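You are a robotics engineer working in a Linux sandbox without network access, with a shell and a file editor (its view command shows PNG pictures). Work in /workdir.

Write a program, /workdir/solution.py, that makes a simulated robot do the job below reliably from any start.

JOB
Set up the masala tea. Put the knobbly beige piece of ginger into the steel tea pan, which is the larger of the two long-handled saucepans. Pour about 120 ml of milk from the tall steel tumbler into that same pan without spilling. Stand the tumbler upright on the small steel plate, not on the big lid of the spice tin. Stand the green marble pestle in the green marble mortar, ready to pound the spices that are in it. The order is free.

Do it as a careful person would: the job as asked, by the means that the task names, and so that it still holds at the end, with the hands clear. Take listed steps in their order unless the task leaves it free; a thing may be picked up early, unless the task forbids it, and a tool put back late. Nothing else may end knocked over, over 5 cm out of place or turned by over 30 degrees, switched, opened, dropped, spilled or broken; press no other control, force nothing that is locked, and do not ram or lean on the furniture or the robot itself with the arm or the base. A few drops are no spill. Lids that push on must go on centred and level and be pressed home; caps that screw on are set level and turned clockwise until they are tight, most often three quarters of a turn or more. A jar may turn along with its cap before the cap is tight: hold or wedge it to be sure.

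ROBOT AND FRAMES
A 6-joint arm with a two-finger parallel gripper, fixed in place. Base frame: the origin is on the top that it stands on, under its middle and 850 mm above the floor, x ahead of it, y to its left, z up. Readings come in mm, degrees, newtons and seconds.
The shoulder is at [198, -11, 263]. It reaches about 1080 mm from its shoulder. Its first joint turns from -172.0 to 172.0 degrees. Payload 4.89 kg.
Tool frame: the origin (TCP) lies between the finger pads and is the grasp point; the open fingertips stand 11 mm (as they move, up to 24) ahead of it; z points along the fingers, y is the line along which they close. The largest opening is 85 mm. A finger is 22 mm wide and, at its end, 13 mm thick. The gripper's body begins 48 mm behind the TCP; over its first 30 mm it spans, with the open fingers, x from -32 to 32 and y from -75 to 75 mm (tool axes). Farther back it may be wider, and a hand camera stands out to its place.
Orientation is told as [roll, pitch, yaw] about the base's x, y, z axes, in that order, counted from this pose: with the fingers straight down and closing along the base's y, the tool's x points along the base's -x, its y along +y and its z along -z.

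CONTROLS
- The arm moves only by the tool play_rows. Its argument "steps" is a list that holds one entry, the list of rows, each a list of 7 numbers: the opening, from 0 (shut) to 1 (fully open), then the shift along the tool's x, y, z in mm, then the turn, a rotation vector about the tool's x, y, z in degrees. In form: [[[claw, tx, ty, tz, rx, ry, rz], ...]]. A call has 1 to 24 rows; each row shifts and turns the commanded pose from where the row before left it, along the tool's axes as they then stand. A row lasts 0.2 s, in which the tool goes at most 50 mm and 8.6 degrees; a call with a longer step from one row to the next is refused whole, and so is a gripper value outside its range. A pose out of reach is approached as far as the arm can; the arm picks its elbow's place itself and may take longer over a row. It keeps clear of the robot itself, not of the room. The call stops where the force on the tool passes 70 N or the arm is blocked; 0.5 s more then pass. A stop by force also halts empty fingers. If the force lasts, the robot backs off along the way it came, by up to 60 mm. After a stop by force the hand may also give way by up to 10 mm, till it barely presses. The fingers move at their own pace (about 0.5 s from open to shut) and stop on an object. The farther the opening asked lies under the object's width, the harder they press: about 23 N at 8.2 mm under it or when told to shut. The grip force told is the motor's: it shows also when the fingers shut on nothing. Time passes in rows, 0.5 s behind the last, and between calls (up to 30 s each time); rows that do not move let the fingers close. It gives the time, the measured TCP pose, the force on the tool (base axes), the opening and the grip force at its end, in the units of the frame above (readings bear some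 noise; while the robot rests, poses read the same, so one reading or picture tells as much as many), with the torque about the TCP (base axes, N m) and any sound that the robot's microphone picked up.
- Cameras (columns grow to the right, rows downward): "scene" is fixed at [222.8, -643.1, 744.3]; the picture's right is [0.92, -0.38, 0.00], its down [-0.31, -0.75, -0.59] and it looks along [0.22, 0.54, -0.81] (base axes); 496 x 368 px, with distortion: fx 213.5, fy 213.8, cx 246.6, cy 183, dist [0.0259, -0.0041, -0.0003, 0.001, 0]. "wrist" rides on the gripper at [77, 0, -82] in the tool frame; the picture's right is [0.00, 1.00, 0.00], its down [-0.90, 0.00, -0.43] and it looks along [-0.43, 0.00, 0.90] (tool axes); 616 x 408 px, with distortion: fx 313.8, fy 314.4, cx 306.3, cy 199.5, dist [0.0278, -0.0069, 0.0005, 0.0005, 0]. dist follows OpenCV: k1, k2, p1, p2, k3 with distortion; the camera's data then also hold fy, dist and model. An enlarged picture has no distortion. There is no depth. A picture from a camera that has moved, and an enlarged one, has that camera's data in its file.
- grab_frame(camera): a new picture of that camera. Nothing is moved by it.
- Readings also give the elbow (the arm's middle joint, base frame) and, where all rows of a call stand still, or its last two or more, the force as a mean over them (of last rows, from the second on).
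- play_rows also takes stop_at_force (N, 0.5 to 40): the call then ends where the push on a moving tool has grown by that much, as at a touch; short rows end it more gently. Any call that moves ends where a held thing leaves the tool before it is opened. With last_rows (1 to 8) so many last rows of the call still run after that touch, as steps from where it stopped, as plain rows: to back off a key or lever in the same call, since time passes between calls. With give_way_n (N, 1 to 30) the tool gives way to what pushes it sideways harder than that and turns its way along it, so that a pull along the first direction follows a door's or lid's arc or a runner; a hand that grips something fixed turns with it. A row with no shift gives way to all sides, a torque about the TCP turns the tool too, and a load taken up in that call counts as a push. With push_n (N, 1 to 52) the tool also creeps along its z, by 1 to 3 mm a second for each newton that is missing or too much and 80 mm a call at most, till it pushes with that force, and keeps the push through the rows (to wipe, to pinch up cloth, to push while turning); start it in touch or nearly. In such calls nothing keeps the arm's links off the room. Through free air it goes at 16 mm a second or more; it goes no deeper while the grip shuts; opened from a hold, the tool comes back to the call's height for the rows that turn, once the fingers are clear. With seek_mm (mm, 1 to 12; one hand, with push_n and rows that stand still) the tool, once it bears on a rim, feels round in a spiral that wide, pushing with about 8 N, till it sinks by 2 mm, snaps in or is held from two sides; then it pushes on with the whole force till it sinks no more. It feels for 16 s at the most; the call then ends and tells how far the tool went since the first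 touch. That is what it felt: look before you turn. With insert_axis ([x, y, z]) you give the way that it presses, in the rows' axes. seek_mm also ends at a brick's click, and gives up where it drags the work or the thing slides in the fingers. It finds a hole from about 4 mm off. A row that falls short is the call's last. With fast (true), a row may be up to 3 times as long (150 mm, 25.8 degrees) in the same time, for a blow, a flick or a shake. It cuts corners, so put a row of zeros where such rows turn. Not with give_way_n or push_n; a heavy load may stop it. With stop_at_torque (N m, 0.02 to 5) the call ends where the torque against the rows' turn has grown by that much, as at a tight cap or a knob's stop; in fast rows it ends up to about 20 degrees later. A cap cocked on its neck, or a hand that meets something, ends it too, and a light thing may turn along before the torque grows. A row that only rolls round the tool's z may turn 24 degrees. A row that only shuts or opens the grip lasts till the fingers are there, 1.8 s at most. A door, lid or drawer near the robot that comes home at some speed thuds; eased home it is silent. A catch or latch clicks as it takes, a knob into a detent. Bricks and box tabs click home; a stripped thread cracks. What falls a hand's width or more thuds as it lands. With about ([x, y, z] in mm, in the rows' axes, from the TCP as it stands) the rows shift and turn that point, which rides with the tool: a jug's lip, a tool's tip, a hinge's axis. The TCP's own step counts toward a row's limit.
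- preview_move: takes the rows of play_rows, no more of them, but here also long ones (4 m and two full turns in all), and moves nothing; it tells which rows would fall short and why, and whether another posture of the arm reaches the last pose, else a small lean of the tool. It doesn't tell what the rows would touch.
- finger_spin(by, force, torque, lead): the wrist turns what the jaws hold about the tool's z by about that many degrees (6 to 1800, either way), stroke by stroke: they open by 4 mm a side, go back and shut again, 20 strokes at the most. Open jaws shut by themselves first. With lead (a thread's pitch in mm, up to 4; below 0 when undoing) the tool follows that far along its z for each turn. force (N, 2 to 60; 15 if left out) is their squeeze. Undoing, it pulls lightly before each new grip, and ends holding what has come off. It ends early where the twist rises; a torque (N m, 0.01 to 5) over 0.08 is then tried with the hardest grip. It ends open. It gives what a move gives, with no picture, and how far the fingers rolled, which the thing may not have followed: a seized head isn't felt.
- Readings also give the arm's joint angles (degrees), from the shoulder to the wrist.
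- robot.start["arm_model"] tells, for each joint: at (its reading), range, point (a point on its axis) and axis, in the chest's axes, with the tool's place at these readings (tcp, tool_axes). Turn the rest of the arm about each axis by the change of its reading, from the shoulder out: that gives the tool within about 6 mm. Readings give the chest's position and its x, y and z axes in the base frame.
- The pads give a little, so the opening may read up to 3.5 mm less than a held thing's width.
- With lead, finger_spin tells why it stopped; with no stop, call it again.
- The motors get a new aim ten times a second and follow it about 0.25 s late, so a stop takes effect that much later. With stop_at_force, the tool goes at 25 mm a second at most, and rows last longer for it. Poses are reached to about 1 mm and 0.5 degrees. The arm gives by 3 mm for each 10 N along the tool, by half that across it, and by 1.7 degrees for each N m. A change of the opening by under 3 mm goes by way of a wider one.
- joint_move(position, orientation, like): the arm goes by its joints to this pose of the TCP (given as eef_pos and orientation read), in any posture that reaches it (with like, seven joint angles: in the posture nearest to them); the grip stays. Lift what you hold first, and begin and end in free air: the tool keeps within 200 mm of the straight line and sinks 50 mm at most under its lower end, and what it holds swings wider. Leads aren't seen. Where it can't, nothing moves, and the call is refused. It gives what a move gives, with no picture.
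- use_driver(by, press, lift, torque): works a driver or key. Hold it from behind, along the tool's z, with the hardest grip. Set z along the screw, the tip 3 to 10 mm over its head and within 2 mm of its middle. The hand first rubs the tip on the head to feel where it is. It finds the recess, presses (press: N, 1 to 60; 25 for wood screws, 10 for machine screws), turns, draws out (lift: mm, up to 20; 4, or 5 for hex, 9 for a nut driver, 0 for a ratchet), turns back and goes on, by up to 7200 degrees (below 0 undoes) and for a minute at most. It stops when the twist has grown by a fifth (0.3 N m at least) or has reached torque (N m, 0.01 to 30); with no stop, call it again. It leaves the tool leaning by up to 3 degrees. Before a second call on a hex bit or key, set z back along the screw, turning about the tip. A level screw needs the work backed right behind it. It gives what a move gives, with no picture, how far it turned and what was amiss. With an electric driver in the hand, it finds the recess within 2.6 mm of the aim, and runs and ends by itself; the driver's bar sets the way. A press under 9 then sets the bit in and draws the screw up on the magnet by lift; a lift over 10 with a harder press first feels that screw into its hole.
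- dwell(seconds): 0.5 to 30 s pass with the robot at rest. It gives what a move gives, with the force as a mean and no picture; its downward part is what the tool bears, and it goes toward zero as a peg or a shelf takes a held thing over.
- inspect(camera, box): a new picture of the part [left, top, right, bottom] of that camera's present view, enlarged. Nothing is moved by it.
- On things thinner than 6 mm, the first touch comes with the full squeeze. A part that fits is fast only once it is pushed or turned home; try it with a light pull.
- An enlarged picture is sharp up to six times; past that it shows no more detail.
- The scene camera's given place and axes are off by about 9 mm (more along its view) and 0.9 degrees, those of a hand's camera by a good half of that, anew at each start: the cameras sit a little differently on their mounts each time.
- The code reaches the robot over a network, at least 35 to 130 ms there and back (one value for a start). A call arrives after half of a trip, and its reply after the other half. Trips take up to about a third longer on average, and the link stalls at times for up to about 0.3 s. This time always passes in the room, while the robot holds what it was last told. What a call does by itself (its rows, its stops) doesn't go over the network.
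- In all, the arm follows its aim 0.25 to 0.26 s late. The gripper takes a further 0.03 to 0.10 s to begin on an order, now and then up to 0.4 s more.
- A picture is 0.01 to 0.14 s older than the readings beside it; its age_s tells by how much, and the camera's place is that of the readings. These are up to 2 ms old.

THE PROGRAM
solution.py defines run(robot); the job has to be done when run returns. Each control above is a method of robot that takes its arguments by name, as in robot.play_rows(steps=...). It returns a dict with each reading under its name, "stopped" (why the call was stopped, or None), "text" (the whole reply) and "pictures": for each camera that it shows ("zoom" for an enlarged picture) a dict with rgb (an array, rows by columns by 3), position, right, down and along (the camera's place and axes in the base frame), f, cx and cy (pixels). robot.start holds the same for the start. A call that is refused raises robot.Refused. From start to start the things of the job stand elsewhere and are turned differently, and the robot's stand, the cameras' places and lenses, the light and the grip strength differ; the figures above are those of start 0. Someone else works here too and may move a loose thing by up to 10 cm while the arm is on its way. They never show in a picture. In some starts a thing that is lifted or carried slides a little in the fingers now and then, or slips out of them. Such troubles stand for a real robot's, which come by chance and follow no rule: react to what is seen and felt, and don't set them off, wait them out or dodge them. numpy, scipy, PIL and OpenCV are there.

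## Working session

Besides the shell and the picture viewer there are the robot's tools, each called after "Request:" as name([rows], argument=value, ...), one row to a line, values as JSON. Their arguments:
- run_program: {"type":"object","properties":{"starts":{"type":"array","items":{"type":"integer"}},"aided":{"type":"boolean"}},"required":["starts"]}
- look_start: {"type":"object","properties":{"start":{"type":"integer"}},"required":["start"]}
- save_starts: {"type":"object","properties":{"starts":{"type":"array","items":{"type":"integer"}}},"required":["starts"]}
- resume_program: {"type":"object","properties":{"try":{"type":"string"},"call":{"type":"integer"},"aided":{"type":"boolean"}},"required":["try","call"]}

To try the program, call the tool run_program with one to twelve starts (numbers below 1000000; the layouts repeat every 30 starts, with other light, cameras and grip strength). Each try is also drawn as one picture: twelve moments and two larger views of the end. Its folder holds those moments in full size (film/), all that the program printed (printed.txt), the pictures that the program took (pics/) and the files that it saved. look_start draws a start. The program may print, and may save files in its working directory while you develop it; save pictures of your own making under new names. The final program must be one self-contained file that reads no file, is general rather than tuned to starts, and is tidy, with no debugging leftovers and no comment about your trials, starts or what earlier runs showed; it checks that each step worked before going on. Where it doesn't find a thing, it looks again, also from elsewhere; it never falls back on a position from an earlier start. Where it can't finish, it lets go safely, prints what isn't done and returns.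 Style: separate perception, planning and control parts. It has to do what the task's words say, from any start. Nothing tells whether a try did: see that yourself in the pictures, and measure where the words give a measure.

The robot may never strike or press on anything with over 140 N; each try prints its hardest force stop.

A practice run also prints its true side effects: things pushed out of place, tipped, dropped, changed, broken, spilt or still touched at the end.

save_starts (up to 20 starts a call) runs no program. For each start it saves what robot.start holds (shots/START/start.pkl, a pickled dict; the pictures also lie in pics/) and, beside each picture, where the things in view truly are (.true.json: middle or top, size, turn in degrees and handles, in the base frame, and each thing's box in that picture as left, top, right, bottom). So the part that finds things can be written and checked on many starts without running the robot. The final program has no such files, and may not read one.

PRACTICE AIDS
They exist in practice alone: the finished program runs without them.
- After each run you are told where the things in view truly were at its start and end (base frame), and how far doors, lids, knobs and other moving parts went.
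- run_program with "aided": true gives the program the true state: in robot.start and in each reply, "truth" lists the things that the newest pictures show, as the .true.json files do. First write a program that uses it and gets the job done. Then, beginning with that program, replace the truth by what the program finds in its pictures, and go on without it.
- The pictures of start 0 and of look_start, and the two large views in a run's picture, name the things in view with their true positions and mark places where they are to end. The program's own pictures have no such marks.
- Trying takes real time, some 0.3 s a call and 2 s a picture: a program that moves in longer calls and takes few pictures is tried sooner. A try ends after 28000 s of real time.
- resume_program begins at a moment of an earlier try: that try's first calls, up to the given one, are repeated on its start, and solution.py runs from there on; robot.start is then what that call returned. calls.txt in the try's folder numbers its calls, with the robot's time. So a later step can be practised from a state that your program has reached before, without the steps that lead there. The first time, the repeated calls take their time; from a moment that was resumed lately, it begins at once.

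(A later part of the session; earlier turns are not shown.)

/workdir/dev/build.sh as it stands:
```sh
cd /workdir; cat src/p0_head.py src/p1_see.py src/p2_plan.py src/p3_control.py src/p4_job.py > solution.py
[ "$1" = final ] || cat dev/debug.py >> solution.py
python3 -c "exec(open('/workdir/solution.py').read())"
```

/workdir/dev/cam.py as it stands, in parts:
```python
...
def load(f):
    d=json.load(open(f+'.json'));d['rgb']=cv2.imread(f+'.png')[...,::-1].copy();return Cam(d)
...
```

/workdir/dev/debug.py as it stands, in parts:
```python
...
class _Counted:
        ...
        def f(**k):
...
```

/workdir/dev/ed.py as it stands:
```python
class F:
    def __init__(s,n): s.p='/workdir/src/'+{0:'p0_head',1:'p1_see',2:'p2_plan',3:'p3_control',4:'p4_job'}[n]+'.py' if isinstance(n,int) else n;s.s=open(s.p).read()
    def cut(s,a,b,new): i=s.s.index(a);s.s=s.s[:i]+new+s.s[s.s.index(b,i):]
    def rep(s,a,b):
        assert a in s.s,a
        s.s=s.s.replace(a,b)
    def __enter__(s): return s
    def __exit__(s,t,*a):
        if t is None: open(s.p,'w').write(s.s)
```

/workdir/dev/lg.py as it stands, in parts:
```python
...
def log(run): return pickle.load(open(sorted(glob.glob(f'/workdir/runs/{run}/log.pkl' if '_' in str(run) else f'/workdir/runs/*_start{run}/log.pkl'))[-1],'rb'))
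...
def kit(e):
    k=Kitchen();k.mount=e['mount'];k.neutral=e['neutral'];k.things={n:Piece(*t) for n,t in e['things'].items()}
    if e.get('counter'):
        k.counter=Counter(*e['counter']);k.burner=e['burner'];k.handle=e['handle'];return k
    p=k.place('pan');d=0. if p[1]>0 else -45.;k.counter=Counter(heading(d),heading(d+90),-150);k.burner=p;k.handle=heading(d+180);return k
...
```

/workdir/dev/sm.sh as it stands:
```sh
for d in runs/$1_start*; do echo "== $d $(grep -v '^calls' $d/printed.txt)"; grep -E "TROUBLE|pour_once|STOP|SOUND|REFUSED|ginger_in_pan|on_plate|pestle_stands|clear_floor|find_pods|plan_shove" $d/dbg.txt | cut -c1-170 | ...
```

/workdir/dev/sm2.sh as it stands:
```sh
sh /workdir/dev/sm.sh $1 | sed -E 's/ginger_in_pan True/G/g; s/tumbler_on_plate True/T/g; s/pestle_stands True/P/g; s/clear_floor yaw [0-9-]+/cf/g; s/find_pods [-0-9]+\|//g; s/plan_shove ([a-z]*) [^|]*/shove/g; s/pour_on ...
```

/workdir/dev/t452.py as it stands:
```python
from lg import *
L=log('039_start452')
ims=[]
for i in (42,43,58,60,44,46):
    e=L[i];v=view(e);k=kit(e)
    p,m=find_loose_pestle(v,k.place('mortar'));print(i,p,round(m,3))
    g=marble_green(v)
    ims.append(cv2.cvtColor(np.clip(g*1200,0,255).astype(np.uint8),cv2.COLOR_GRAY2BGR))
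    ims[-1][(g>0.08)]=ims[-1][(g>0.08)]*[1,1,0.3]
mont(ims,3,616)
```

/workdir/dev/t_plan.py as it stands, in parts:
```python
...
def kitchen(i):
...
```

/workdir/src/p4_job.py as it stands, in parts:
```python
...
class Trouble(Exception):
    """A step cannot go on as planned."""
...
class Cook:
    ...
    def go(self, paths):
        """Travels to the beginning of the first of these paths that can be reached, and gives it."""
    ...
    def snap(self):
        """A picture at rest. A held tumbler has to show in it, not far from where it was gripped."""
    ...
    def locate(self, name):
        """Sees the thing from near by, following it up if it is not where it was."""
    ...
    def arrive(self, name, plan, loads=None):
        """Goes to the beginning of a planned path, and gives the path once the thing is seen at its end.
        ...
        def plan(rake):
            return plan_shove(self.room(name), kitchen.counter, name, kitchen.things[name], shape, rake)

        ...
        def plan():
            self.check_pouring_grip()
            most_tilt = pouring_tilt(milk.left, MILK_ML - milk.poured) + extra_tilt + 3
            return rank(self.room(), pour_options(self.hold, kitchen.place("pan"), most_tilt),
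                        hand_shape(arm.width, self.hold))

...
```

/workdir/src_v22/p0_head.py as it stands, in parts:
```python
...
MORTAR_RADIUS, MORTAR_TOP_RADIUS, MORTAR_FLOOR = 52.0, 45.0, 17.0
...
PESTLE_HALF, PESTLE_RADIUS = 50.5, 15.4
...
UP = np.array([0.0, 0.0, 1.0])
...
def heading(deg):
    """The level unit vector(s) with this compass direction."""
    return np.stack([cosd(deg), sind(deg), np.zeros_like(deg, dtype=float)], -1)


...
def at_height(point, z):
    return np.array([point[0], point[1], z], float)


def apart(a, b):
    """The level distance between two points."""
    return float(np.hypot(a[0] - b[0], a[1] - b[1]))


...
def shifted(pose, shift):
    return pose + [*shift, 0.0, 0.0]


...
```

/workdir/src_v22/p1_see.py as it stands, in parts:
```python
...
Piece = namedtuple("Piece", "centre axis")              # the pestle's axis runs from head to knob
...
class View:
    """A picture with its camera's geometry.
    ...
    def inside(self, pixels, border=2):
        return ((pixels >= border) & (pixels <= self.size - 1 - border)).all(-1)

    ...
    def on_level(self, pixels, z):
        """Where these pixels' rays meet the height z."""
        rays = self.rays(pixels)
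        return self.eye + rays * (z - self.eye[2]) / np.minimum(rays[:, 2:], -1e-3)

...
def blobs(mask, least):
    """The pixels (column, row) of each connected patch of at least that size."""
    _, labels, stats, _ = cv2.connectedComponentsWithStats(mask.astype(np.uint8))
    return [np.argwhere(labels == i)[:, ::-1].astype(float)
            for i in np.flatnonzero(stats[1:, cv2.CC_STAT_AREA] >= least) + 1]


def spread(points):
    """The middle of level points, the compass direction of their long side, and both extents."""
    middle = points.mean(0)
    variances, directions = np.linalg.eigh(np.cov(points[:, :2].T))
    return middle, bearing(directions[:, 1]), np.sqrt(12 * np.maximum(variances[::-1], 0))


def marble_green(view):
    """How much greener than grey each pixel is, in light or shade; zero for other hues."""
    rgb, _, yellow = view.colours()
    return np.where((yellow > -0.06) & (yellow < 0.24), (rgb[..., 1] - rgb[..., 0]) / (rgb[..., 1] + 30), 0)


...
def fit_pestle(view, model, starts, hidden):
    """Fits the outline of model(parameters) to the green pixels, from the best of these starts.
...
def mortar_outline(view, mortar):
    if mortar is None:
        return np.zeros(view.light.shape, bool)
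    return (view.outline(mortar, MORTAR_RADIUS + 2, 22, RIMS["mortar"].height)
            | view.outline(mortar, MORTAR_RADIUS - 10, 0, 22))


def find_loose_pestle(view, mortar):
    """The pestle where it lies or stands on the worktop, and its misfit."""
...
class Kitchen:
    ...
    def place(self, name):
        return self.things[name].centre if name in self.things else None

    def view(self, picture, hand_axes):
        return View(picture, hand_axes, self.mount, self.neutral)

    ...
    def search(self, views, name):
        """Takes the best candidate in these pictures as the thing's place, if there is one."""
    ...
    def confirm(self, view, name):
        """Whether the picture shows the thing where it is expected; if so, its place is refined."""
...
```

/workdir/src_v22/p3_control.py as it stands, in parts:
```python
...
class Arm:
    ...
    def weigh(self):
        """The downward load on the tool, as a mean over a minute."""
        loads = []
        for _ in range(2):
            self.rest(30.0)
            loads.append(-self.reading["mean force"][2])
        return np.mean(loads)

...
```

View /workdir/pics/m.png

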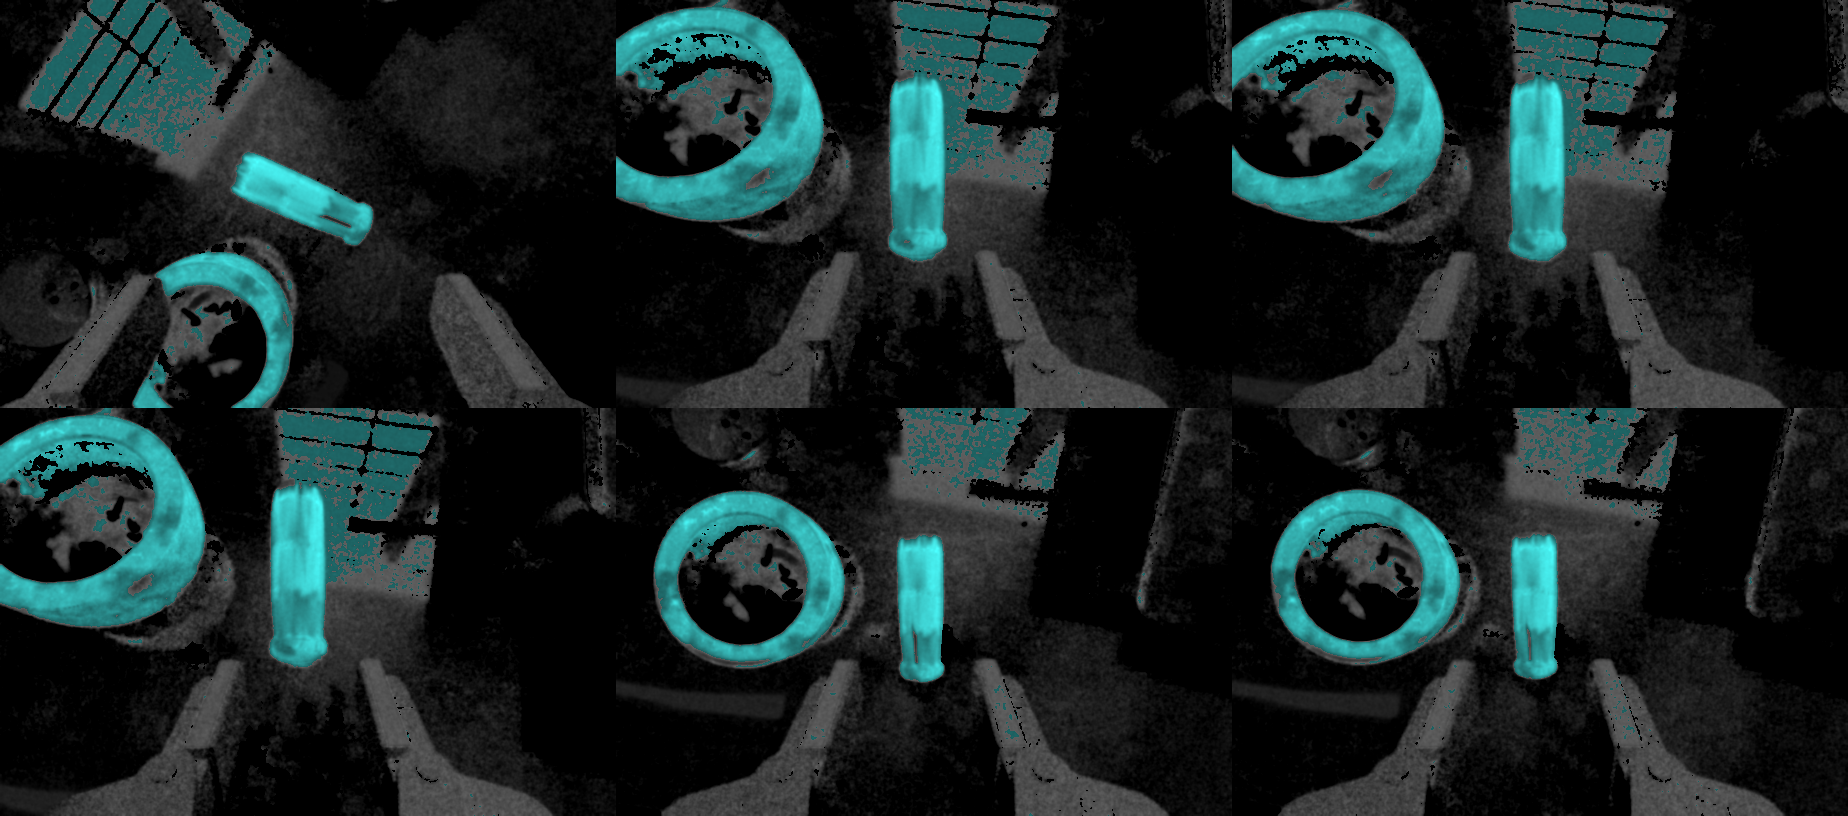

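```bash
cd /workdir; for s in 440 451; do echo == $s; grep -v dwell runs/039_start$s/dbg.txt | sed -n '/find_pods/,$p' | cut -c1-200; done
```

```text
== 440
[187] find_pods 146
[190] miss [2.7 0.2] [ 494.7 -471.8  149.5  -10.3   25.5]
[192] confirm pestle True [ 526.6 -478.5   15.4] az-89 el0 pic33
[198] confirm pestle True [ 527.  -478.7   15.4] az-89 el0 pic34
[205] take pestle [ 527.8 -510.1   27.2   91.5   42. ] w29.2 hold foot[53.1 -0.6 63.2] up-47.9
[209] confirm mortar True [ 378.2 -522.2   54. ] az0 el90 pic35
[209] find_held_pestle hold foot[51.5 -0.  67.5] up-45.9 0.95 pic35 w28.6
[209] track_pestle False
[213] find_held_pestle hold foot[51.2 -0.  67.8] up-44.3 0.93 pic36 w28.6
[213] track_pestle False
[216] touch_down 56.15 [ 416.  -549.6]
[221] touch_down 21.40 [ 376.7 -533.7]
[223] rub 21.00
[225] rub 21.30
[227] rub 20.88
[229] rub 20.70
[229] clear_floor yaw 144 20.70
[229] bed_pestle 20.70
[234] confirm mortar True [ 378.3 -522.2   54. ] az0 el90 pic37
[234] find_held_pestle hold foot[52.5 -0.  69.6] up-45.8 0.95 pic37 w27.7
[234] track_pestle False
[238] find_held_pestle hold foot[51.1 -0.  71.5] up-43.2 0.92 pic38 w27.7
[238] track_pestle True
[243] find_held_pestle hold foot[51.4 -0.  73.2] up-44.6 0.87 pic39 w26.8
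[243] track_pestle False
[245] touch_down 55.95 [ 342.3 -495.1]
[250] touch_down 20.70 [ 385.5 -515.4]
[253] rub 20.10
[255] miss [3.1 0.3] [ 396.8 -523.   106.3  -36.1  -43.3]
[256] rub 17.30
[259] rub 17.30
[259] clear_floor yaw 324 17.30
[259] bed_pestle 17.30
[267] confirm mortar True [ 377.6 -522.5   54. ] az0 el90 pic40
[272] find_pestle_in_mortar [ 365.3 -512.2   55.9] az140 el39 0.05 pic41 w85.4
[272] pestle_stands False
[272] TROUBLE in stand_pestle the pestle is not seen upright in the mortar [ 478.9 -552.4  170.   163.5   55.8] 85.4 stopped in row 10: the force on the tool changed by as much as was asked; the comma
[296] find_pestle_in_mortar [ 364.4 -512.4   55.9] az136 el39 0.06 pic46 w85.4
[296] survey dir-44.9 -146 h135 mortar [ 378.  -521.5]; pan [ 791.5 -480.2]; tin [551.   15.1]; tumbler [320.  -98.8]; plate [321.2 -96.9]; cup [ 445. -240.]; pestle [ 364.4 -512.4] 136
[300] confirm mortar True [ 377.7 -521.8   54. ] az0 el90 pic47
[303] miss [2.6 0.1] [ 340.6 -619.6  167.6   70.1   55.6]
[305] find_pestle_in_mortar [ 365.  -511.9   55.9] az142 el39 0.04 pic48 w85.4
[305] pestle_stands False
[310] confirm mortar True [ 377.7 -522.1   54. ] az0 el90 pic49
[310] find_pods -132
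[314] find_pestle_in_mortar [ 365.  -512.2   55.9] az142 el39 0.04 pic50 w85.4
[314] confirm pestle True [ 365.  -512.2   55.9] az142 el39 pic50
[319] find_pestle_in_mortar [ 365.  -512.2   55.9] az142 el39 0.04 pic51 w38.7
[319] confirm pestle True [ 365.  -512.2   55.9] az142 el39 pic51
[327] take pestle [ 343.7 -495.5   89.3  -38.     3. ] w29.3 hold foot[63.1  0.2 68.1] up-48.4
[331] confirm mortar True [ 378.  -521.3   54. ] az0 el90 pic52
[331] find_held_pestle hold foot[65.1  0.  66.3] up-52.6 0.85 pic52 w29.3
[331] track_pestle False
[336] find_held_pestle hold foot[62.5  0.  70.8] up-46.4 0.92 pic53 w29.3
[336] track_pestle False
[339] touch_down 56.25 [ 408.4 -488.3]
[344] touch_down 17.57 [ 390.7 -522. ]
[347] rub 17.27
[350] rub 17.08
[350] clear_floor yaw 228 17.08
[350] bed_pestle 17.08
[358] confirm mortar True [ 377.8 -522.7   54. ] az0 el90 pic54
[362] find_pestle_in_mortar [ 379.3 -512.2   68.5] az0 el90 0.06 pic55 w85.6
[362] pestle_stands True
== 451
[351] find_pods 101
[355] confirm pestle True [ 363.3 -534.9   15.4] az162 el0 pic59
[360] confirm pestle True [ 363.9 -535.3   15.4] az162 el0 pic60
[367] take pestle [ 339.6 -527.6   27.2  -17.5   42. ] w29.7 hold foot[47.6  0.2 58.9] up-47.8
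[371] confirm mortar True [ 474.7 -441.2   54. ] az0 el90 pic61
[371] find_held_pestle hold foot[45.7 -0.  62.4] up-47.1 0.93 pic61 w28.8
[371] track_pestle False
[377] find_held_pestle hold foot[44.4 -0.  62.8] up-43.1 0.90 pic62 w28.8
[377] track_pestle True
[382] find_held_pestle hold foot[44.6  0.  64.3] up-42.9 0.83 pic63 w28.8
[382] track_pestle False
[385] touch_down 55.92 [ 483.6 -483.1]
[390] touch_down 20.56 [ 467.9 -449.9]
[392] rub 20.76
[394] rub 20.76
[397] rub 20.46
[399] miss [2.9 0.3] [ 473.8 -436.3   95.7  102.3  -43.1]
[400] rub 17.46
[400] clear_floor yaw 102 17.46
[400] bed_pestle 17.46
[407] confirm mortar True [ 474.2 -442.8   54. ] az0 el90 pic64
[411] find_pestle_in_mortar [ 480.8 -453.3   54. ] az-72 el36 0.07 pic65 w85.3
[411] pestle_stands False
[411] TROUBLE in stand_pestle the pestle is not seen upright in the mortar [ 365.7 -545.1  101.9   43.4   85.4] 85.3 stopped in row 20: the force on the tool changed by as much as was asked; the comma
[435] find_pestle_in_mortar [ 482.  -456.1   55.9] az-74 el39 0.05 pic70 w85.3
[435] survey dir-44.8 -146 h135 mortar [ 474.7 -441.5]; pan [ 827.5 -515.6]; tin [587.7 -19.8]; tumbler [ 415.2 -155.5]; plate [ 417.5 -154.1]; cup [ 481.  -275.1]; pestle [ 482.  -456.1] -74
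[439] confirm mortar True [ 474.3 -441.6   54. ] az0 el90 pic71
[443] find_pestle_in_mortar [ 481.1 -456.5   55.9] az-76 el39 0.05 pic72 w85.3
[443] pestle_stands False
[447] confirm mortar True [ 474.3 -442.3   54. ] az0 el90 pic73
[447] find_pods -155
[452] find_pestle_in_mortar [ 481.7 -456.9   55.9] az-74 el39 0.04 pic74 w85.3
[452] confirm pestle True [ 481.7 -456.9   55.9] az-74 el39 pic74
[457] find_pestle_in_mortar [ 481.7 -456.9   55.9] az-74 el39 0.04 pic75 w39.1
[457] confirm pestle True [ 481.7 -456.9   55.9] az-74 el39 pic75
[464] take pestle [ 489.1 -482.9   89.3  106.     3. ] w29.6 hold foot[63.1  0.3 68.8] up-48.1
[468] confirm mortar True [ 475.  -441.9   54. ] az0 el90 pic76
[468] find_held_pestle hold foot[41.1  0.  86.7] up-30.8 0.93 pic76 w29.6
[468] track_pestle True
[472] find_held_pestle hold foot[39.2  0.  87.9] up-30.1 0.98 pic77 w29.6
[472] track_pestle False
[475] touch_down 55.91 [ 515.4 -425.6]
[480] touch_down 19.62 [ 486.2 -450.3]
[483] rub 20.72
[485] miss [3.  0.3] [ 476.6 -453.3  115.2  204.1  -30.6]
[486] rub 17.72
[489] rub 19.93
[491] miss [2.5 0.6] [ 471.7 -443.   114.9  204.   -30.6]
[492] rub 17.43
[492] clear_floor yaw 204 17.43
[492] bed_pestle 17.43
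[501] confirm mortar True [ 474.3 -442.7   54. ] az0 el90 pic78
[505] find_pestle_in_mortar [ 478.8 -439.7   68.5] az0 el90 0.05 pic79 w84.8
[505] pestle_stands True
```

```bash
cd /workdir/dev; export OMP_NUM_THREADS=1 OPENBLAS_NUM_THREADS=1; python3 - <<'E'
from ed import F
with F(1) as f:
    f.cut('def find_loose_pestle','def outline_contrast','''def find_loose_pestle(view, mortar):
    """The pestle where it lies or stands on the worktop, and its misfit.

    The higher thresholds part it from greenish reflections.
    """
    hidden = mortar_outline(view, mortar)
    found = [(None, 1.0)]
    for threshold in (0.08, 0.105, 0.13):
        mask = ((marble_green(view) > threshold) & ~hidden).astype(np.uint8)
        for pixels in blobs(cv2.morphologyEx(mask, cv2.MORPH_CLOSE, np.ones((3, 3))), 120):
            middle, direction, extent = spread(view.on_level(pixels, PESTLE_RADIUS))
            if extent[0] > 150 or not 12 < extent[1] < 55 or not view.inside(pixels).all():
                continue
            if extent[0] > 55:
                found.append(fit_pestle(view, lambda q: Piece(at_height(q, PESTLE_RADIUS), heading(q[2])),
                                        [(*middle[:2], direction), (*middle[:2], direction + 180)], hidden))
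            if found[-1][1] > 0.1 and (mortar is None or apart(middle, mortar) > MORTAR_RADIUS + 40):
                found.append(fit_pestle(view, lambda q: Piece(at_height(q, PESTLE_HALF), UP),
                                        [view.on_level(pixels, 60.0).mean(0)[:2]], hidden))
        if min(misfit for _, misfit in found) < 0.12:
            break
    return min(found, key=lambda f: f[1])


''')
E
python3 t452.py; cat > t_lp.py <<'E'
from lg import *
import os,re,time
old={};exec(open('/workdir/src_v22/p0_head.py').read()+open('/workdir/src_v22/p1_see.py').read(),old)
part=int(sys.argv[1])
runs=sorted(glob.glob('/workdir/runs/03[6-9]_*/log.pkl'))[part::2]
n=0
for r in runs:
    name=r.split('/')[-2];L=pickle.load(open(r,'rb'))
    txt=open(r.replace('log.pkl','dbg.txt')).read()
    pics=[int(x) for x in re.findall(r'confirm pestle \w+ .* pic(\d+)',txt)][:8]
    pics+=[3,4,5,6]
    for i in pics:
        e=L[i];v=view(e)
        if i<8: e=L[8];v=View(L[i]['pic'],L[i]['frame'][1],e['mount'],e['neutral'])
        k=kit(e)
        a,ma=old['find_loose_pestle'](v,k.place('mortar'));n+=1
        if ma<0.12: continue
        b,mb=find_loose_pestle(v,k.place('mortar'))
        if mb<0.3 or ma<0.3: print(name,i,'old',a and (a.centre,a.axis),round(ma,3),'new',b and (b.centre,b.axis),round(mb,3),'known',k.place('pestle'),flush=True)
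print(n)
E
(python3 t_lp.py 0 > /tmp/lp0.txt 2>&1 &) ; python3 t_lp.py 1 > /tmp/lp1.txt 2>&1; sleep 20; cat /tmp/lp0.txt /tmp/lp1.txt | sed 's/array//g' | cut -c1-230
```

```text
42 Piece(centre=array([ 513.5, -456.1,   15.4]), axis=array([-0.6, -0.8,  0. ])) 0.061
43 Piece(centre=array([ 513.5, -456.6,   15.4]), axis=array([-0.6, -0.8,  0. ])) 0.145
58 Piece(centre=array([ 513.4, -456.9,   15.4]), axis=array([-0.6, -0.8,  0. ])) 0.14
60 Piece(centre=array([ 513.2, -456.5,   15.4]), axis=array([-0.6, -0.8,  0. ])) 0.135
44 Piece(centre=array([ 513.4, -456.7,   15.4]), axis=array([-0.6, -0.8,  0. ])) 0.054
46 Piece(centre=array([ 513.2, -456.6,   15.4]), axis=array([-0.6, -0.8,  0. ])) 0.049
037_start402 6 old (([557.5, 218.7,  15.4]), ([-1. , -0.1,  0. ])) 0.216 new (([557.5, 218.7,  15.4]), ([-1. , -0.1,  0. ])) 0.216 known [ 741.1 -125.8   15.4]
037_start412 6 old (([ 552.4, -238.2,   50.5]), ([0., 0., 1.])) 0.598 new (([ 461.5, -428.6,   15.4]), ([-1. , -0.3,  0. ])) 0.063 known [ 461.2 -428.6   15.4]
038_start422 3 old (([ 512.2, -456.9,   15.4]), ([-0.6, -0.8,  0. ])) 0.122 new (([ 512.2, -456.9,   15.4]), ([-0.6, -0.8,  0. ])) 0.122 known [ 511.7 -456.5   15.4]
038_start422 4 old (([ 512.4, -456.6,   15.4]), ([-0.6, -0.8,  0. ])) 0.132 new (([ 512.4, -456.6,   15.4]), ([-0.6, -0.8,  0. ])) 0.132 known [ 511.7 -456.5   15.4]
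039_start438 3 old (([ 562.3, -517.6,   15.4]), ([ 0., -1.,  0.])) 0.148 new (([ 562.4, -517.5,   15.4]), ([ 0., -1.,  0.])) 0.14 known [ 562.3 -519.    15.4]
039_start438 4 old (([ 562.3, -516.9,   15.4]), ([ 0., -1.,  0.])) 0.14 new (([ 562.3, -516.9,   15.4]), ([ 0., -1.,  0.])) 0.14 known [ 562.3 -519.    15.4]
037_start407 5 old (([ 463.1, -573.7,   15.4]), ([-0.5, -0.8,  0. ])) 0.153 new (([ 463.1, -573.7,   15.4]), ([-0.5, -0.8,  0. ])) 0.153 known [ 464.2 -572.6   15.4]
037_start413 3 old (([ 431.2, -434.2,   15.4]), ([-0.9,  0.4,  0. ])) 0.122 new (([ 398. , -419.2,   50.5]), ([0., 0., 1.])) 0.075 known [ 431.3 -433.9   15.4]
037_start413 4 old (([ 431. , -434.2,   15.4]), ([-0.9,  0.4,  0. ])) 0.129 new (([ 431. , -434.2,   15.4]), ([-0.9,  0.4,  0. ])) 0.129 known [ 431.3 -433.9   15.4]
037_start419 3 old (([ 502.1, -506.4,   15.4]), ([ 0.3, -0.9,  0. ])) 0.139 new (([ 502.1, -506.3,   15.4]), ([ 0.3, -0.9,  0. ])) 0.139 known [ 501.9 -504.5   15.4]
037_start419 4 old (([ 502.2, -505.6,   15.4]), ([ 0.3, -0.9,  0. ])) 0.126 new (([ 502.2, -505.5,   15.4]), ([ 0.3, -0.9,  0. ])) 0.126 known [ 501.9 -504.5   15.4]
038_start425 5 old (([ 439.2, -574.6,   15.4]), ([-0.9,  0.5,  0. ])) 0.123 new (([ 439.7, -573.3,   15.4]), ([-0.9,  0.4,  0. ])) 0.08 known [ 437.7 -574.2   15.4]
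039_start435 5 old None 1.0 new (([ 522.2, -355.4,   15.4]), ([0.3, 1. , 0. ])) 0.042 known [ 521.8 -355.2   15.4]
039_start435 6 old (([ 520.5, -359.6,   15.4]), ([0.3, 1. , 0. ])) 0.244 new (([ 520.5, -359.6,   15.4]), ([0.3, 1. , 0. ])) 0.244 known [ 521.8 -355.2   15.4]
039_start439 3 old (([ 563.2, -517.7,   15.4]), ([ 0., -1.,  0.])) 0.128 new (([ 563.4, -517.8,   15.4]), ([ 0., -1.,  0.])) 0.127 known [ 563.1 -518.6   15.4]
039_start439 4 old (([ 563.6, -516.4,   15.4]), ([ 0., -1.,  0.])) 0.125 new (([ 563.6, -516.4,   15.4]), ([ 0., -1.,  0.])) 0.125 known [ 563.1 -518.6   15.4]
151
```

```bash
cd /workdir/dev; export OMP_NUM_THREADS=1 OPENBLAS_NUM_THREADS=1; python3 - <<'E'
from ed import F
with F(1) as f:
    f.rep("if min(misfit for _, misfit in found) < 0.12:","if min(misfit for _, misfit in found) < 0.16:")
with F(4) as f:
    f.cut('    def arrive(','    # ---------------------------------------------------------------- holding','''    def arrive(self, name, plan, loads=None):
        """Goes to the beginning of a planned path, and gives the path once the thing is seen at its end.

        If it does not show from there, two looks from elsewhere that find it unmoved will do as well.
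        Paths on which the hand has touched something come last. If loads is a list, a weighing is added to it.
        """
        def bumped(path):
            return sum(np.abs(path - bump).max(1).min() < 4 for bump in self.bumps)

        unmoved = 0
        for _ in range(5):
            planned = self.kitchen.place(name)
            path = self.go(sorted(plan(), key=bumped))
            if loads is not None:
                loads.append(self.arm.weigh())
            view = self.snap()
            if self.kitchen.confirm(view, name) or unmoved == 2:
                return shifted(path, self.kitchen.place(name) - planned)
            self.kitchen.search([view], name)
            self.locate(name)
            unmoved = unmoved + 1 if apart(planned, self.kitchen.place(name)) < 4 else 0
        raise Trouble(f"the {name} is not where it was")

''')
E
cd ..; sh dev/build.sh; for r in runs/03[789]_*; do echo -n "$(basename $r): "; grep -o "confirm [a-z]* False" $r/dbg.txt | awk '{print $2}' | sort | uniq -c | tr '\n' ' '; echo; done
```

```text
037_start402: 
037_start403:       1 tumbler 
037_start406:       3 pan       1 pestle       1 plate 
037_start407: 
037_start412: 
037_start413: 
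037_start414: 
037_start415:       1 ginger 
037_start416:       2 tumbler 
037_start417: 
037_start418: 
037_start419:       1 tumbler 
038_start420:       8 pan       1 tumbler 
038_start421:       1 ginger 
038_start422:       1 tumbler 
038_start423:       1 pestle 
038_start424: 
038_start425: 
038_start426:       1 tumbler 
038_start427:       1 pestle 
038_start428:       1 pestle 
038_start429: 
038_start430: 
038_start431: 
039_start434: 
039_start435: 
039_start438: 
039_start439: 
039_start440: 
039_start441: 
039_start450: 
039_start451:       1 ginger 
039_start452:      28 pestle 
039_start453:       1 pestle       1 tumbler 
039_start457:       1 pestle 
039_start480: 
```

```bash
cd /workdir; cp -r src src_v23
```

```text
(no output)
```

Request:
run_program(starts=[452,454,455,456,458,459,460,461,462,463,466,467])

```text
start 452: the program ran to its end; ended at 1272 s after 407 calls; force stops 0; side effects: none; picture: runs/040_start452/film.png
truly, at the start (base frame, mm): ginger piece middle [492.0, -609.0, 7.0], turned -59.0 degrees; steel tea pan middle [772.0, -461.0, 176.0], turned 135.0 degrees; tall steel tumbler middle [207.0, -289.0, 53.0], turned -143.0 degrees; small steel plate middle [443.0, -141.0, 7.0], turned -139.0 degrees; marble pestle middle [513.0, -455.0, 15.0], turned -125.0 degrees; marble mortar middle [439.0, -382.0, 27.0], turned 141.0 degrees
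truly, at the end (base frame, mm): steel tea pan middle [772.0, -461.0, 176.0], turned 135.0 degrees; tall steel tumbler middle [440.0, -143.0, 57.0], turned 166.0 degrees; small steel plate middle [443.0, -141.0, 7.0], turned -139.0 degrees; marble pestle middle [441.0, -375.0, 68.0], turned 149.0 degrees; marble mortar middle [439.0, -382.0, 27.0], turned 141.0 degrees; clove middle [460.0, -392.0, 22.0], turned -67.0 degrees; clove middle [448.0, -395.0, 20.0], turned -61.0 degrees; cardamom pod middle [443.0, -400.0, 20.0], turned -37.0 degrees; cardamom pod middle [431.0, -392.0, 20.0], turned 96.0 degrees; rice grain middle [548.0, -393.0, 1.0], turned 171.0 degrees; clove middle [413.0, -383.0, 22.0], turned -65.0 degrees; small steel cup middle [481.0, -276.0, 15.0], turned -45.0 degrees; peppercorn middle [483.0, -279.0, 6.0], turned -45.0 degrees; peppercorn middle [473.0, -276.0, 6.0], turned 64.0 degrees; peppercorn middle [482.0, -270.0, 6.0], turned -16.0 degrees; peppercorn middle [485.0, -263.0, 6.0], turned -41.0 degrees
truly, parts that move: left burner knob turns from 0 (shut) to 165 (open) degrees: 0 at the start, 0 to 0 on the way, 0 at the end; right burner knob turns from 0 (shut) to 165 (open) degrees: 0 at the start, 0 to 0 on the way, 0 at the end
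calls 407 pics 62 cpu 94 t 1271.9

start 454: the program ran to its end; ended at 634 s after 250 calls; force stops 0; side effects: none; picture: runs/040_start454/film.png
truly, at the start (base frame, mm): ginger piece middle [598.0, -48.0, 7.0], turned 108.0 degrees; steel tea pan middle [872.0, 220.0, 176.0], turned 180.0 degrees; tall steel tumbler middle [366.0, 12.0, 53.0], turned -38.0 degrees; small steel plate middle [260.0, 202.0, 7.0], turned 100.0 degrees; marble pestle middle [760.0, 35.0, 15.0], turned -44.0 degrees; marble mortar middle [725.0, -111.0, 27.0], turned -83.0 degrees
truly, at the end (base frame, mm): steel tea pan middle [872.0, 220.0, 176.0], turned -180.0 degrees; tall steel tumbler middle [259.0, 199.0, 57.0], turned -1.0 degrees; small steel plate middle [260.0, 202.0, 7.0], turned 100.0 degrees; marble pestle middle [720.0, -115.0, 68.0], turned -77.0 degrees; marble mortar middle [725.0, -111.0, 27.0], turned -83.0 degrees; left burner knob middle [933.0, 45.0, 56.0], turned to 0.0 degrees (shut 0.0, open 165.0); small steel cup middle [535.0, 145.0, 15.0], turned 0.0 degrees
truly, parts that move: left burner knob turns from 0 (shut) to 165 (open) degrees: 0 at the start, 0 to 0 on the way, 0 at the end; right burner knob turns from 0 (shut) to 165 (open) degrees: 0 at the start, 0 to 0 on the way, 0 at the end; right crockery cupboard door turns from 0 (shut) to 108 (open) degrees: 0 at the start, 0 to 0 on the way, 0 at the end
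calls 250 pics 39 cpu 55 t 633.8

start 455: the program ran to its end; ended at 691 s after 284 calls; force stops 0; side effects: none; picture: runs/040_start455/film.png
truly, at the start (base frame, mm): ginger piece middle [680.0, -769.0, 7.0], turned 54.0 degrees; steel tea pan middle [772.0, -461.0, 176.0], turned 135.0 degrees; tall steel tumbler middle [180.0, -290.0, 53.0], turned -136.0 degrees; small steel plate middle [409.0, -185.0, 7.0], turned 135.0 degrees; marble pestle middle [441.0, -576.0, 15.0], turned 154.0 degrees; marble mortar middle [516.0, -458.0, 27.0], turned 40.0 degrees
truly, at the end (base frame, mm): steel tea pan middle [772.0, -461.0, 176.0], turned 135.0 degrees; tall steel tumbler middle [408.0, -185.0, 57.0], turned 171.0 degrees; small steel plate middle [409.0, -185.0, 7.0], turned 135.0 degrees; marble pestle middle [522.0, -460.0, 68.0], turned 67.0 degrees; marble mortar middle [516.0, -458.0, 27.0], turned 40.0 degrees; clove middle [507.0, -471.0, 20.0], turned -172.0 degrees; clove middle [504.0, -463.0, 19.0], turned -124.0 degrees; cardamom pod middle [498.0, -461.0, 20.0], turned -114.0 degrees; cardamom pod middle [508.0, -443.0, 20.0], turned 1.0 degrees; left burner knob middle [692.0, -628.0, 56.0], turned to 0.0 degrees (shut 0.0, open 165.0); small steel cup middle [481.0, -276.0, 15.0], turned -45.0 degrees; left pan support middle [830.0, -514.0, 103.0], turned -47.0 degrees
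truly, parts that move: left burner knob turns from 0 (shut) to 165 (open) degrees: 0 at the start, 0 to 0 on the way, 0 at the end; right burner knob turns from 0 (shut) to 165 (open) degrees: 0 at the start, 0 to 0 on the way, 0 at the end; left pantry cupboard door turns from 0 (shut) to 108 (open) degrees: 0 at the start, 0 to 0 on the way, 0 at the end
calls 284 pics 41 cpu 62 t 691.0

start 456: the program ran to its end; ended at 725 s after 269 calls; force stops 0; side effects: none; picture: runs/040_start456/film.png
truly, at the start (base frame, mm): ginger piece middle [663.0, 61.0, 7.0], turned 22.0 degrees; steel tea pan middle [872.0, 220.0, 176.0], turned 180.0 degrees; tall steel tumbler middle [350.0, -55.0, 53.0], turned 116.0 degrees; small steel plate middle [360.0, 122.0, 7.0], turned 138.0 degrees; marble pestle middle [760.0, 35.0, 15.0], turned -44.0 degrees; marble mortar middle [688.0, -99.0, 27.0], turned -59.0 degrees
truly, at the end (base frame, mm): steel tea pan middle [872.0, 220.0, 176.0], turned -180.0 degrees; tall steel tumbler middle [364.0, 120.0, 57.0], turned 105.0 degrees; small steel plate middle [360.0, 122.0, 7.0], turned 138.0 degrees; marble pestle middle [688.0, -102.0, 68.0], turned 129.0 degrees; marble mortar middle [688.0, -99.0, 27.0], turned -59.0 degrees; cardamom pod middle [686.0, -82.0, 20.0], turned -144.0 degrees; cardamom pod middle [676.0, -77.0, 23.0], turned 162.0 degrees; clove middle [671.0, -82.0, 21.0], turned 114.0 degrees; clove middle [666.0, -90.0, 23.0], turned 89.0 degrees; clove middle [663.0, -99.0, 22.0], turned 93.0 degrees; left burner knob middle [933.0, 45.0, 56.0], turned to 0.0 degrees (shut 0.0, open 165.0); small steel cup middle [535.0, 145.0, 15.0], turned 0.0 degrees; left pan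 support middle [951.0, 223.0, 103.0], turned -2.0 degrees; gas stove middle [1094.0, 209.0, 56.0], turned -2.0 degrees
truly, parts that move: left burner knob turns from 0 (shut) to 165 (open) degrees: 0 at the start, 0 to 0 on the way, 0 at the end; right burner knob turns from 0 (shut) to 165 (open) degrees: 0 at the start, 0 to 0 on the way, 0 at the end
calls 269 pics 43 cpu 90 t 724.7

start 458: the program ran to its end; ended at 741 s after 280 calls; force stops 0; side effects: none; picture: runs/040_start458/film.png
truly, at the start (base frame, mm): ginger piece middle [476.0, -651.0, 7.0], turned -71.0 degrees; steel tea pan middle [772.0, -461.0, 176.0], turned 135.0 degrees; tall steel tumbler middle [357.0, -363.0, 53.0], turned 58.0 degrees; small steel plate middle [405.0, -118.0, 7.0], turned 138.0 degrees; marble pestle middle [562.0, -513.0, 15.0], turned -89.0 degrees; marble mortar middle [497.0, -493.0, 27.0], turned -45.0 degrees
truly, at the end (base frame, mm): steel tea pan middle [772.0, -461.0, 176.0], turned 135.0 degrees; tall steel tumbler middle [402.0, -120.0, 57.0], turned 88.0 degrees; small steel plate middle [405.0, -118.0, 7.0], turned 138.0 degrees; marble pestle middle [496.0, -499.0, 68.0], turned 135.0 degrees; marble mortar middle [497.0, -493.0, 27.0], turned -45.0 degrees; small steel cup middle [481.0, -276.0, 15.0], turned -45.0 degrees; left burner knob middle [692.0, -628.0, 56.0], turned to 0.0 degrees (shut 0.0, open 165.0)
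truly, parts that move: left burner knob turns from 0 (shut) to 165 (open) degrees: 0 at the start, 0 to 0 on the way, 0 at the end; right burner knob turns from 0 (shut) to 165 (open) degrees: 0 at the start, 0 to 0 on the way, 0 at the end
calls 280 pics 43 cpu 99 t 741.3

start 459: the program ran to its end; ended at 699 s after 265 calls; force stops 0; side effects: none; picture: runs/040_start459/film.png
truly, at the start (base frame, mm): ginger piece middle [469.0, -398.0, 7.0], turned 176.0 degrees; steel tea pan middle [737.0, -425.0, 176.0], turned 135.0 degrees; tall steel tumbler middle [262.0, -318.0, 53.0], turned -160.0 degrees; small steel plate middle [343.0, -104.0, 7.0], turned 62.0 degrees; marble pestle middle [463.0, -574.0, 15.0], turned -70.0 degrees; marble mortar middle [380.0, -447.0, 27.0], turned -45.0 degrees
truly, at the end (base frame, mm): steel tea pan middle [737.0, -425.0, 176.0], turned 135.0 degrees; tall steel tumbler middle [342.0, -106.0, 57.0], turned -153.0 degrees; small steel plate middle [343.0, -104.0, 7.0], turned 62.0 degrees; marble pestle middle [381.0, -449.0, 68.0], turned 149.0 degrees; marble mortar middle [380.0, -447.0, 27.0], turned -45.0 degrees; clove middle [355.0, -440.0, 22.0], turned 72.0 degrees; cardamom pod middle [359.0, -429.0, 25.0], turned 97.0 degrees; cardamom pod middle [367.0, -428.0, 22.0], turned -130.0 degrees; left burner knob middle [657.0, -593.0, 56.0], turned to 0.0 degrees (shut 0.0, open 165.0); small steel cup middle [446.0, -240.0, 15.0], turned -45.0 degrees
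truly, parts that move: left burner knob turns from 0 (shut) to 165 (open) degrees: 0 at the start, 0 to 0 on the way, 0 at the end; right burner knob turns from 0 (shut) to 165 (open) degrees: 0 at the start, 0 to 0 on the way, 0 at the end
calls 265 pics 42 cpu 77 t 698.8

start 460: the program ran to its end; ended at 653 s after 253 calls; force stops 0; side effects: none; picture: runs/040_start460/film.png
truly, at the start (base frame, mm): ginger piece middle [850.0, -45.0, 7.0], turned -152.0 degrees; steel tea pan middle [872.0, 220.0, 176.0], turned 180.0 degrees; tall steel tumbler middle [344.0, -70.0, 53.0], turned 113.0 degrees; small steel plate middle [239.0, 234.0, 7.0], turned 107.0 degrees; marble pestle middle [760.0, 35.0, 15.0], turned -44.0 degrees; marble mortar middle [640.0, -7.0, 27.0], turned -171.0 degrees
truly, at the end (base frame, mm): steel tea pan middle [872.0, 220.0, 176.0], turned -180.0 degrees; tall steel tumbler middle [240.0, 230.0, 57.0], turned 126.0 degrees; small steel plate middle [239.0, 234.0, 7.0], turned 107.0 degrees; marble pestle middle [635.0, -3.0, 68.0], turned 25.0 degrees; marble mortar middle [640.0, -7.0, 27.0], turned -171.0 degrees; clove middle [651.0, 7.0, 20.0], turned -46.0 degrees; clove middle [655.0, 0.0, 20.0], turned -18.0 degrees; clove middle [636.0, 19.0, 24.0], turned -80.0 degrees; cardamom pod middle [659.0, -7.0, 21.0], turned 30.0 degrees; cardamom pod middle [652.0, -15.0, 20.0], turned 115.0 degrees; rice grain middle [666.0, 109.0, 1.0], turned -144.0 degrees; clove middle [632.0, -25.0, 20.0], turned -19.0 degrees; left burner knob middle [933.0, 45.0, 56.0], turned to 0.0 degrees (shut 0.0, open 165.0); peppercorn middle [544.0, 149.0, 6.0], turned -98.0 degrees; small steel cup middle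 [535.0, 145.0, 15.0], turned 0.0 degrees; peppercorn middle [539.0, 144.0, 6.0], turned 0.0 degrees
truly, parts that move: left burner knob turns from 0 (shut) to 165 (open) degrees: 0 at the start, 0 to 0 on the way, 0 at the end; right burner knob turns from 0 (shut) to 165 (open) degrees: 0 at the start, 0 to 0 on the way, 0 at the end; left pantry cupboard door turns from 0 (shut) to 108 (open) degrees: 0 at the start, 0 to 0 on the way, 0 at the end
calls 253 pics 39 cpu 61 t 653.2

start 461: the program ran to its end; ended at 902 s after 319 calls; force stops 0; side effects: none; picture: runs/040_start461/film.png
truly, at the start (base frame, mm): ginger piece middle [360.0, -491.0, 7.0], turned -73.0 degrees; steel tea pan middle [772.0, -461.0, 176.0], turned 135.0 degrees; tall steel tumbler middle [269.0, -370.0, 53.0], turned 71.0 degrees; small steel plate middle [361.0, -116.0, 7.0], turned 3.0 degrees; marble pestle middle [426.0, -571.0, 15.0], turned -70.0 degrees; marble mortar middle [453.0, -459.0, 27.0], turned -45.0 degrees
truly, at the end (base frame, mm): steel tea pan middle [772.0, -461.0, 176.0], turned 135.0 degrees; tall steel tumbler middle [360.0, -122.0, 57.0], turned 58.0 degrees; small steel plate middle [361.0, -116.0, 7.0], turned 3.0 degrees; marble pestle middle [460.0, -463.0, 68.0], turned 130.0 degrees; marble mortar middle [453.0, -459.0, 27.0], turned -45.0 degrees; clove middle [434.0, -480.0, 26.0], turned 48.0 degrees; clove middle [435.0, -469.0, 21.0], turned 132.0 degrees; clove middle [429.0, -461.0, 22.0], turned 72.0 degrees; clove middle [431.0, -449.0, 22.0], turned 106.0 degrees; cardamom pod middle [443.0, -443.0, 20.0], turned 162.0 degrees; small steel cup middle [481.0, -276.0, 15.0], turned -45.0 degrees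; left pan support middle [830.0, -514.0, 103.0], turned -47.0 degrees
truly, parts that move: left burner knob turns from 0 (shut) to 165 (open) degrees: 0 at the start, 0 to 0 on the way, 0 at the end; right burner knob turns from 0 (shut) to 165 (open) degrees: 0 at the start, 0 to 0 on the way, 0 at the end; right crockery cupboard door turns from 0 (shut) to 108 (open) degrees: 0 at the start, 0 to 0 on the way, 0 at the end
calls 319 pics 47 cpu 74 t 901.6

start 462: the program ran to its end; ended at 705 s after 288 calls; force stops 0; side effects: none; picture: runs/040_start462/film.png
truly, at the start (base frame, mm): ginger piece middle [1056.0, -35.0, 7.0], turned -60.0 degrees; steel tea pan middle [872.0, 220.0, 176.0], turned 180.0 degrees; tall steel tumbler middle [354.0, 35.0, 53.0], turned 106.0 degrees; small steel plate middle [342.0, 174.0, 7.0], turned -14.0 degrees; marble pestle middle [740.0, -129.0, 15.0], turned 22.0 degrees; marble mortar middle [682.0, 6.0, 27.0], turned 143.0 degrees
truly, at the end (base frame, mm): steel tea pan middle [872.0, 220.0, 176.0], turned -180.0 degrees; tall steel tumbler middle [343.0, 169.0, 57.0], turned 142.0 degrees; small steel plate middle [342.0, 174.0, 7.0], turned -14.0 degrees; marble pestle middle [677.0, 11.0, 68.0], turned 147.0 degrees; marble mortar middle [682.0, 6.0, 27.0], turned 143.0 degrees; left burner knob middle [933.0, 45.0, 56.0], turned to 0.0 degrees (shut 0.0, open 165.0); small steel cup middle [535.0, 145.0, 15.0], turned 0.0 degrees; left pan support middle [951.0, 223.0, 103.0], turned -2.0 degrees
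truly, parts that move: left burner knob turns from 0 (shut) to 165 (open) degrees: 0 at the start, 0 to 0 on the way, 0 at the end; right burner knob turns from 0 (shut) to 165 (open) degrees: 0 at the start, 0 to 0 on the way, 0 at the end; left pantry cupboard door turns from 0 (shut) to 108 (open) degrees: 0 at the start, 0 to 0 on the way, 0 at the end
calls 288 pics 43 cpu 65 t 704.7

start 463: the program ran to its end; ended at 659 s after 255 calls; force stops 0; side effects: none; picture: runs/040_start463/film.png
truly, at the start (base frame, mm): ginger piece middle [612.0, -773.0, 7.0], turned -144.0 degrees; steel tea pan middle [772.0, -461.0, 176.0], turned 135.0 degrees; tall steel tumbler middle [340.0, -340.0, 53.0], turned 106.0 degrees; small steel plate middle [344.0, 21.0, 7.0], turned 177.0 degrees; marble pestle middle [515.0, -486.0, 15.0], turned -152.0 degrees; marble mortar middle [379.0, -530.0, 27.0], turned 40.0 degrees; cloves cup middle [604.0, -85.0, 23.0], turned -45.0 degrees; black pepper cup middle [587.0, -21.0, 23.0], turned -45.0 degrees; fennel cup middle [651.0, -38.0, 23.0], turned -45.0 degrees; cardamom cup middle [540.0, -68.0, 23.0], turned -45.0 degrees; round spice tin middle [587.0, -21.0, 29.0], turned -45.0 degrees; clove middle [615.0, -77.0, 10.0], turned 131.0 degrees; clove middle [606.0, -81.0, 10.0], turned -48.0 degrees; clove middle [602.0, -90.0, 10.0], turned 137.0 degrees; coriander cup middle [634.0, 26.0, 23.0], turned -45.0 degrees; cumin cup middle [523.0, -4.0, 23.0], turned -45.0 degrees
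truly, at the end (base frame, mm): steel tea pan middle [772.0, -461.0, 176.0], turned 135.0 degrees; small steel plate middle [344.0, 21.0, 7.0], turned 177.0 degrees; marble pestle middle [390.0, -531.0, 68.0], turned 172.0 degrees; marble mortar middle [379.0, -530.0, 27.0], turned 40.0 degrees; clove middle [384.0, -555.0, 23.0], turned 112.0 degrees; clove middle [378.0, -546.0, 19.0], turned 168.0 degrees; clove middle [372.0, -539.0, 19.0], turned -163.0 degrees; cardamom pod middle [364.0, -536.0, 20.0], turned -118.0 degrees; cardamom pod middle [371.0, -525.0, 20.0], turned -12.0 degrees; clove middle [381.0, -519.0, 19.0], turned -159.0 degrees; left burner knob middle [692.0, -628.0, 56.0], turned to 0.0 degrees (shut 0.0, open 165.0); small steel cup middle [481.0, -276.0, 15.0], turned -45.0 degrees
truly, parts that move: left burner knob turns from 0 (shut) to 165 (open) degrees: 0 at the start, 0 to 0 on the way, 0 at the end; right burner knob turns from 0 (shut) to 165 (open) degrees: 0 at the start, 0 to 0 on the way, 0 at the end; left pantry cupboard door turns from 0 (shut) to 108 (open) degrees: 0 at the start, 0 to 0 on the way, 0 at the end
calls 255 pics 42 cpu 73 t 659.4

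start 466: the program ran to its end; ended at 761 s after 271 calls; force stops 0; side effects: none; picture: runs/040_start466/film.png
truly, at the start (base frame, mm): ginger piece middle [397.0, -444.0, 7.0], turned 25.0 degrees; steel tea pan middle [772.0, -461.0, 176.0], turned 135.0 degrees; tall steel tumbler middle [185.0, -295.0, 53.0], turned -105.0 degrees; small steel plate middle [378.0, -191.0, 7.0], turned -88.0 degrees; marble pestle middle [562.0, -513.0, 15.0], turned -89.0 degrees; marble mortar middle [497.0, -493.0, 27.0], turned -45.0 degrees
truly, at the end (base frame, mm): steel tea pan middle [772.0, -461.0, 176.0], turned 135.0 degrees; tall steel tumbler middle [379.0, -193.0, 57.0], turned -131.0 degrees; small steel plate middle [378.0, -191.0, 7.0], turned -88.0 degrees; marble pestle middle [496.0, -498.0, 68.0], turned 139.0 degrees; marble mortar middle [497.0, -493.0, 27.0], turned -45.0 degrees; small steel cup middle [481.0, -276.0, 15.0], turned -45.0 degrees; left burner knob middle [692.0, -628.0, 56.0], turned to 0.0 degrees (shut 0.0, open 165.0)
truly, parts that move: left burner knob turns from 0 (shut) to 165 (open) degrees: 0 at the start, 0 to 0 on the way, 0 at the end; right burner knob turns from 0 (shut) to 165 (open) degrees: 0 at the start, 0 to 0 on the way, 0 at the end
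calls 271 pics 43 cpu 69 t 760.6

start 467: the program ran to its end; ended at 710 s after 280 calls; force stops 0; side effects: none; picture: runs/040_start467/film.png
truly, at the start (base frame, mm): ginger piece middle [511.0, -612.0, 7.0], turned -9.0 degrees; steel tea pan middle [772.0, -461.0, 176.0], turned 135.0 degrees; tall steel tumbler middle [214.0, -310.0, 53.0], turned 107.0 degrees; small steel plate middle [385.0, -167.0, 7.0], turned 110.0 degrees; marble pestle middle [465.0, -571.0, 15.0], turned -123.0 degrees; marble mortar middle [373.0, -519.0, 27.0], turned 162.0 degrees
truly, at the end (base frame, mm): tall steel tumbler middle [384.0, -171.0, 57.0], turned 100.0 degrees; small steel plate middle [385.0, -167.0, 7.0], turned 110.0 degrees; marble pestle middle [372.0, -519.0, 68.0], turned -1.0 degrees; marble mortar middle [373.0, -519.0, 27.0], turned 162.0 degrees; cardamom pod middle [397.0, -525.0, 23.0], turned 35.0 degrees; clove middle [390.0, -519.0, 20.0], turned -45.0 degrees; clove middle [390.0, -508.0, 21.0], turned -89.0 degrees; cardamom pod middle [386.0, -529.0, 20.0], turned 100.0 degrees; clove middle [381.0, -504.0, 19.0], turned -12.0 degrees; clove middle [377.0, -497.0, 22.0], turned -135.0 degrees; left burner knob middle [692.0, -628.0, 56.0], turned to 0.0 degrees (shut 0.0, open 165.0); peppercorn middle [483.0, -279.0, 6.0], turned -45.0 degrees; small steel cup middle [481.0, -276.0, 15.0], turned -45.0 degrees; peppercorn middle [490.0, -279.0, 6.0], turned -143.0 degrees; peppercorn middle [477.0, -278.0, 6.0], turned 29.0 degrees; peppercorn middle [473.0, -276.0, 6.0], turned 64.0 degrees
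truly, parts that move: left burner knob turns from 0 (shut) to 165 (open) degrees: 0 at the start, 0 to 0 on the way, 0 at the end; right burner knob turns from 0 (shut) to 165 (open) degrees: 0 at the start, 0 to 0 on the way, 0 at the end; left pantry cupboard door turns from 0 (shut) to 108 (open) degrees: 0 at the start, 0 to 0 on the way, 0 at the end
calls 280 pics 43 cpu 71 t 709.9
```

```bash
cd /workdir; sh dev/sm2.sh 040; for r in runs/040_*; do echo -n "$(basename $r): "; grep -o "confirm [a-z]* False" $r/dbg.txt | awk '{print $2}' | sort | uniq -c | tr '\n' ' '; grep -c "SOUND\|STOP\|REFUSED" $r/dbg.txt; done; ls runs/040_start463 runs/040_start463/film
```

```text
== runs/040_start452 
G|TROUBLE in snap the tumbler has slid in the fingers | 0.0 poured 100 left 99|TROUBLE in pour_once the tumbler has shifted in the fingers | 0.0 poured 119 left 80|T|cf 20.87|cf 17.00|P|
== runs/040_start454 
G| 0.0 poured 120 left 79|T|cf 16.92|P|
== runs/040_start455 
shove|shove|shove|G| 0.0 poured 123 left 74|T|cf 17.10|P|
== runs/040_start456 
G| 0.0 poured 121 left 80|T|cf 21.30|cf 17.42|P|
== runs/040_start458 
G| 0.0 poured 123 left 77|T|shove|shove|cf 17.40|P|
== runs/040_start459 
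G| 0.0 poured 122 left 77|T|cf 18.63|cf 17.04|P|
== runs/040_start460 
G| 0.0 poured 124 left 74|T|cf 17.30|P|
== runs/040_start461 
shove|shove|shove|G| 0.0 poured 99 left 104| 0.0 poured 117 left 86|T|cf 21.00|cf 17.20|P|
== runs/040_start462 
shove|shove|shove|G| 0.0 poured 119 left 80|T|cf 17.08|P|
== runs/040_start463 
shove|shove|shove|G| 0.0 poured 122 left 77|T|cf 17.33|P|
== runs/040_start466 
G| 0.0 poured 119 left 83|T|shove|shove|cf 17.10|P|
== runs/040_start467 
G| 0.0 poured 127 left 69|T|cf 21.40|cf 17.18|P|
040_start452: 0
040_start454: 0
040_start455: 0
040_start456:       1 tumbler 0
040_start458:       1 pestle 0
040_start459: 0
040_start460: 0
040_start461:       1 tumbler 0
040_start462:       1 tumbler 0
040_start463: 0
040_start466:       1 pestle 0
040_start467:       1 tumbler 0
runs/040_start463:
calls.txt
dbg.txt
film
film.png
log.pkl
pics
printed.txt
solution.py

runs/040_start463/film:
00_0s.png
01_26s.png
02_60s.png
03_85s.png
04_111s.png
05_130s.png
06_167s.png
07_246s.png
08_360s.png
09_475s.png
10_555s.png
11_659s.png
```

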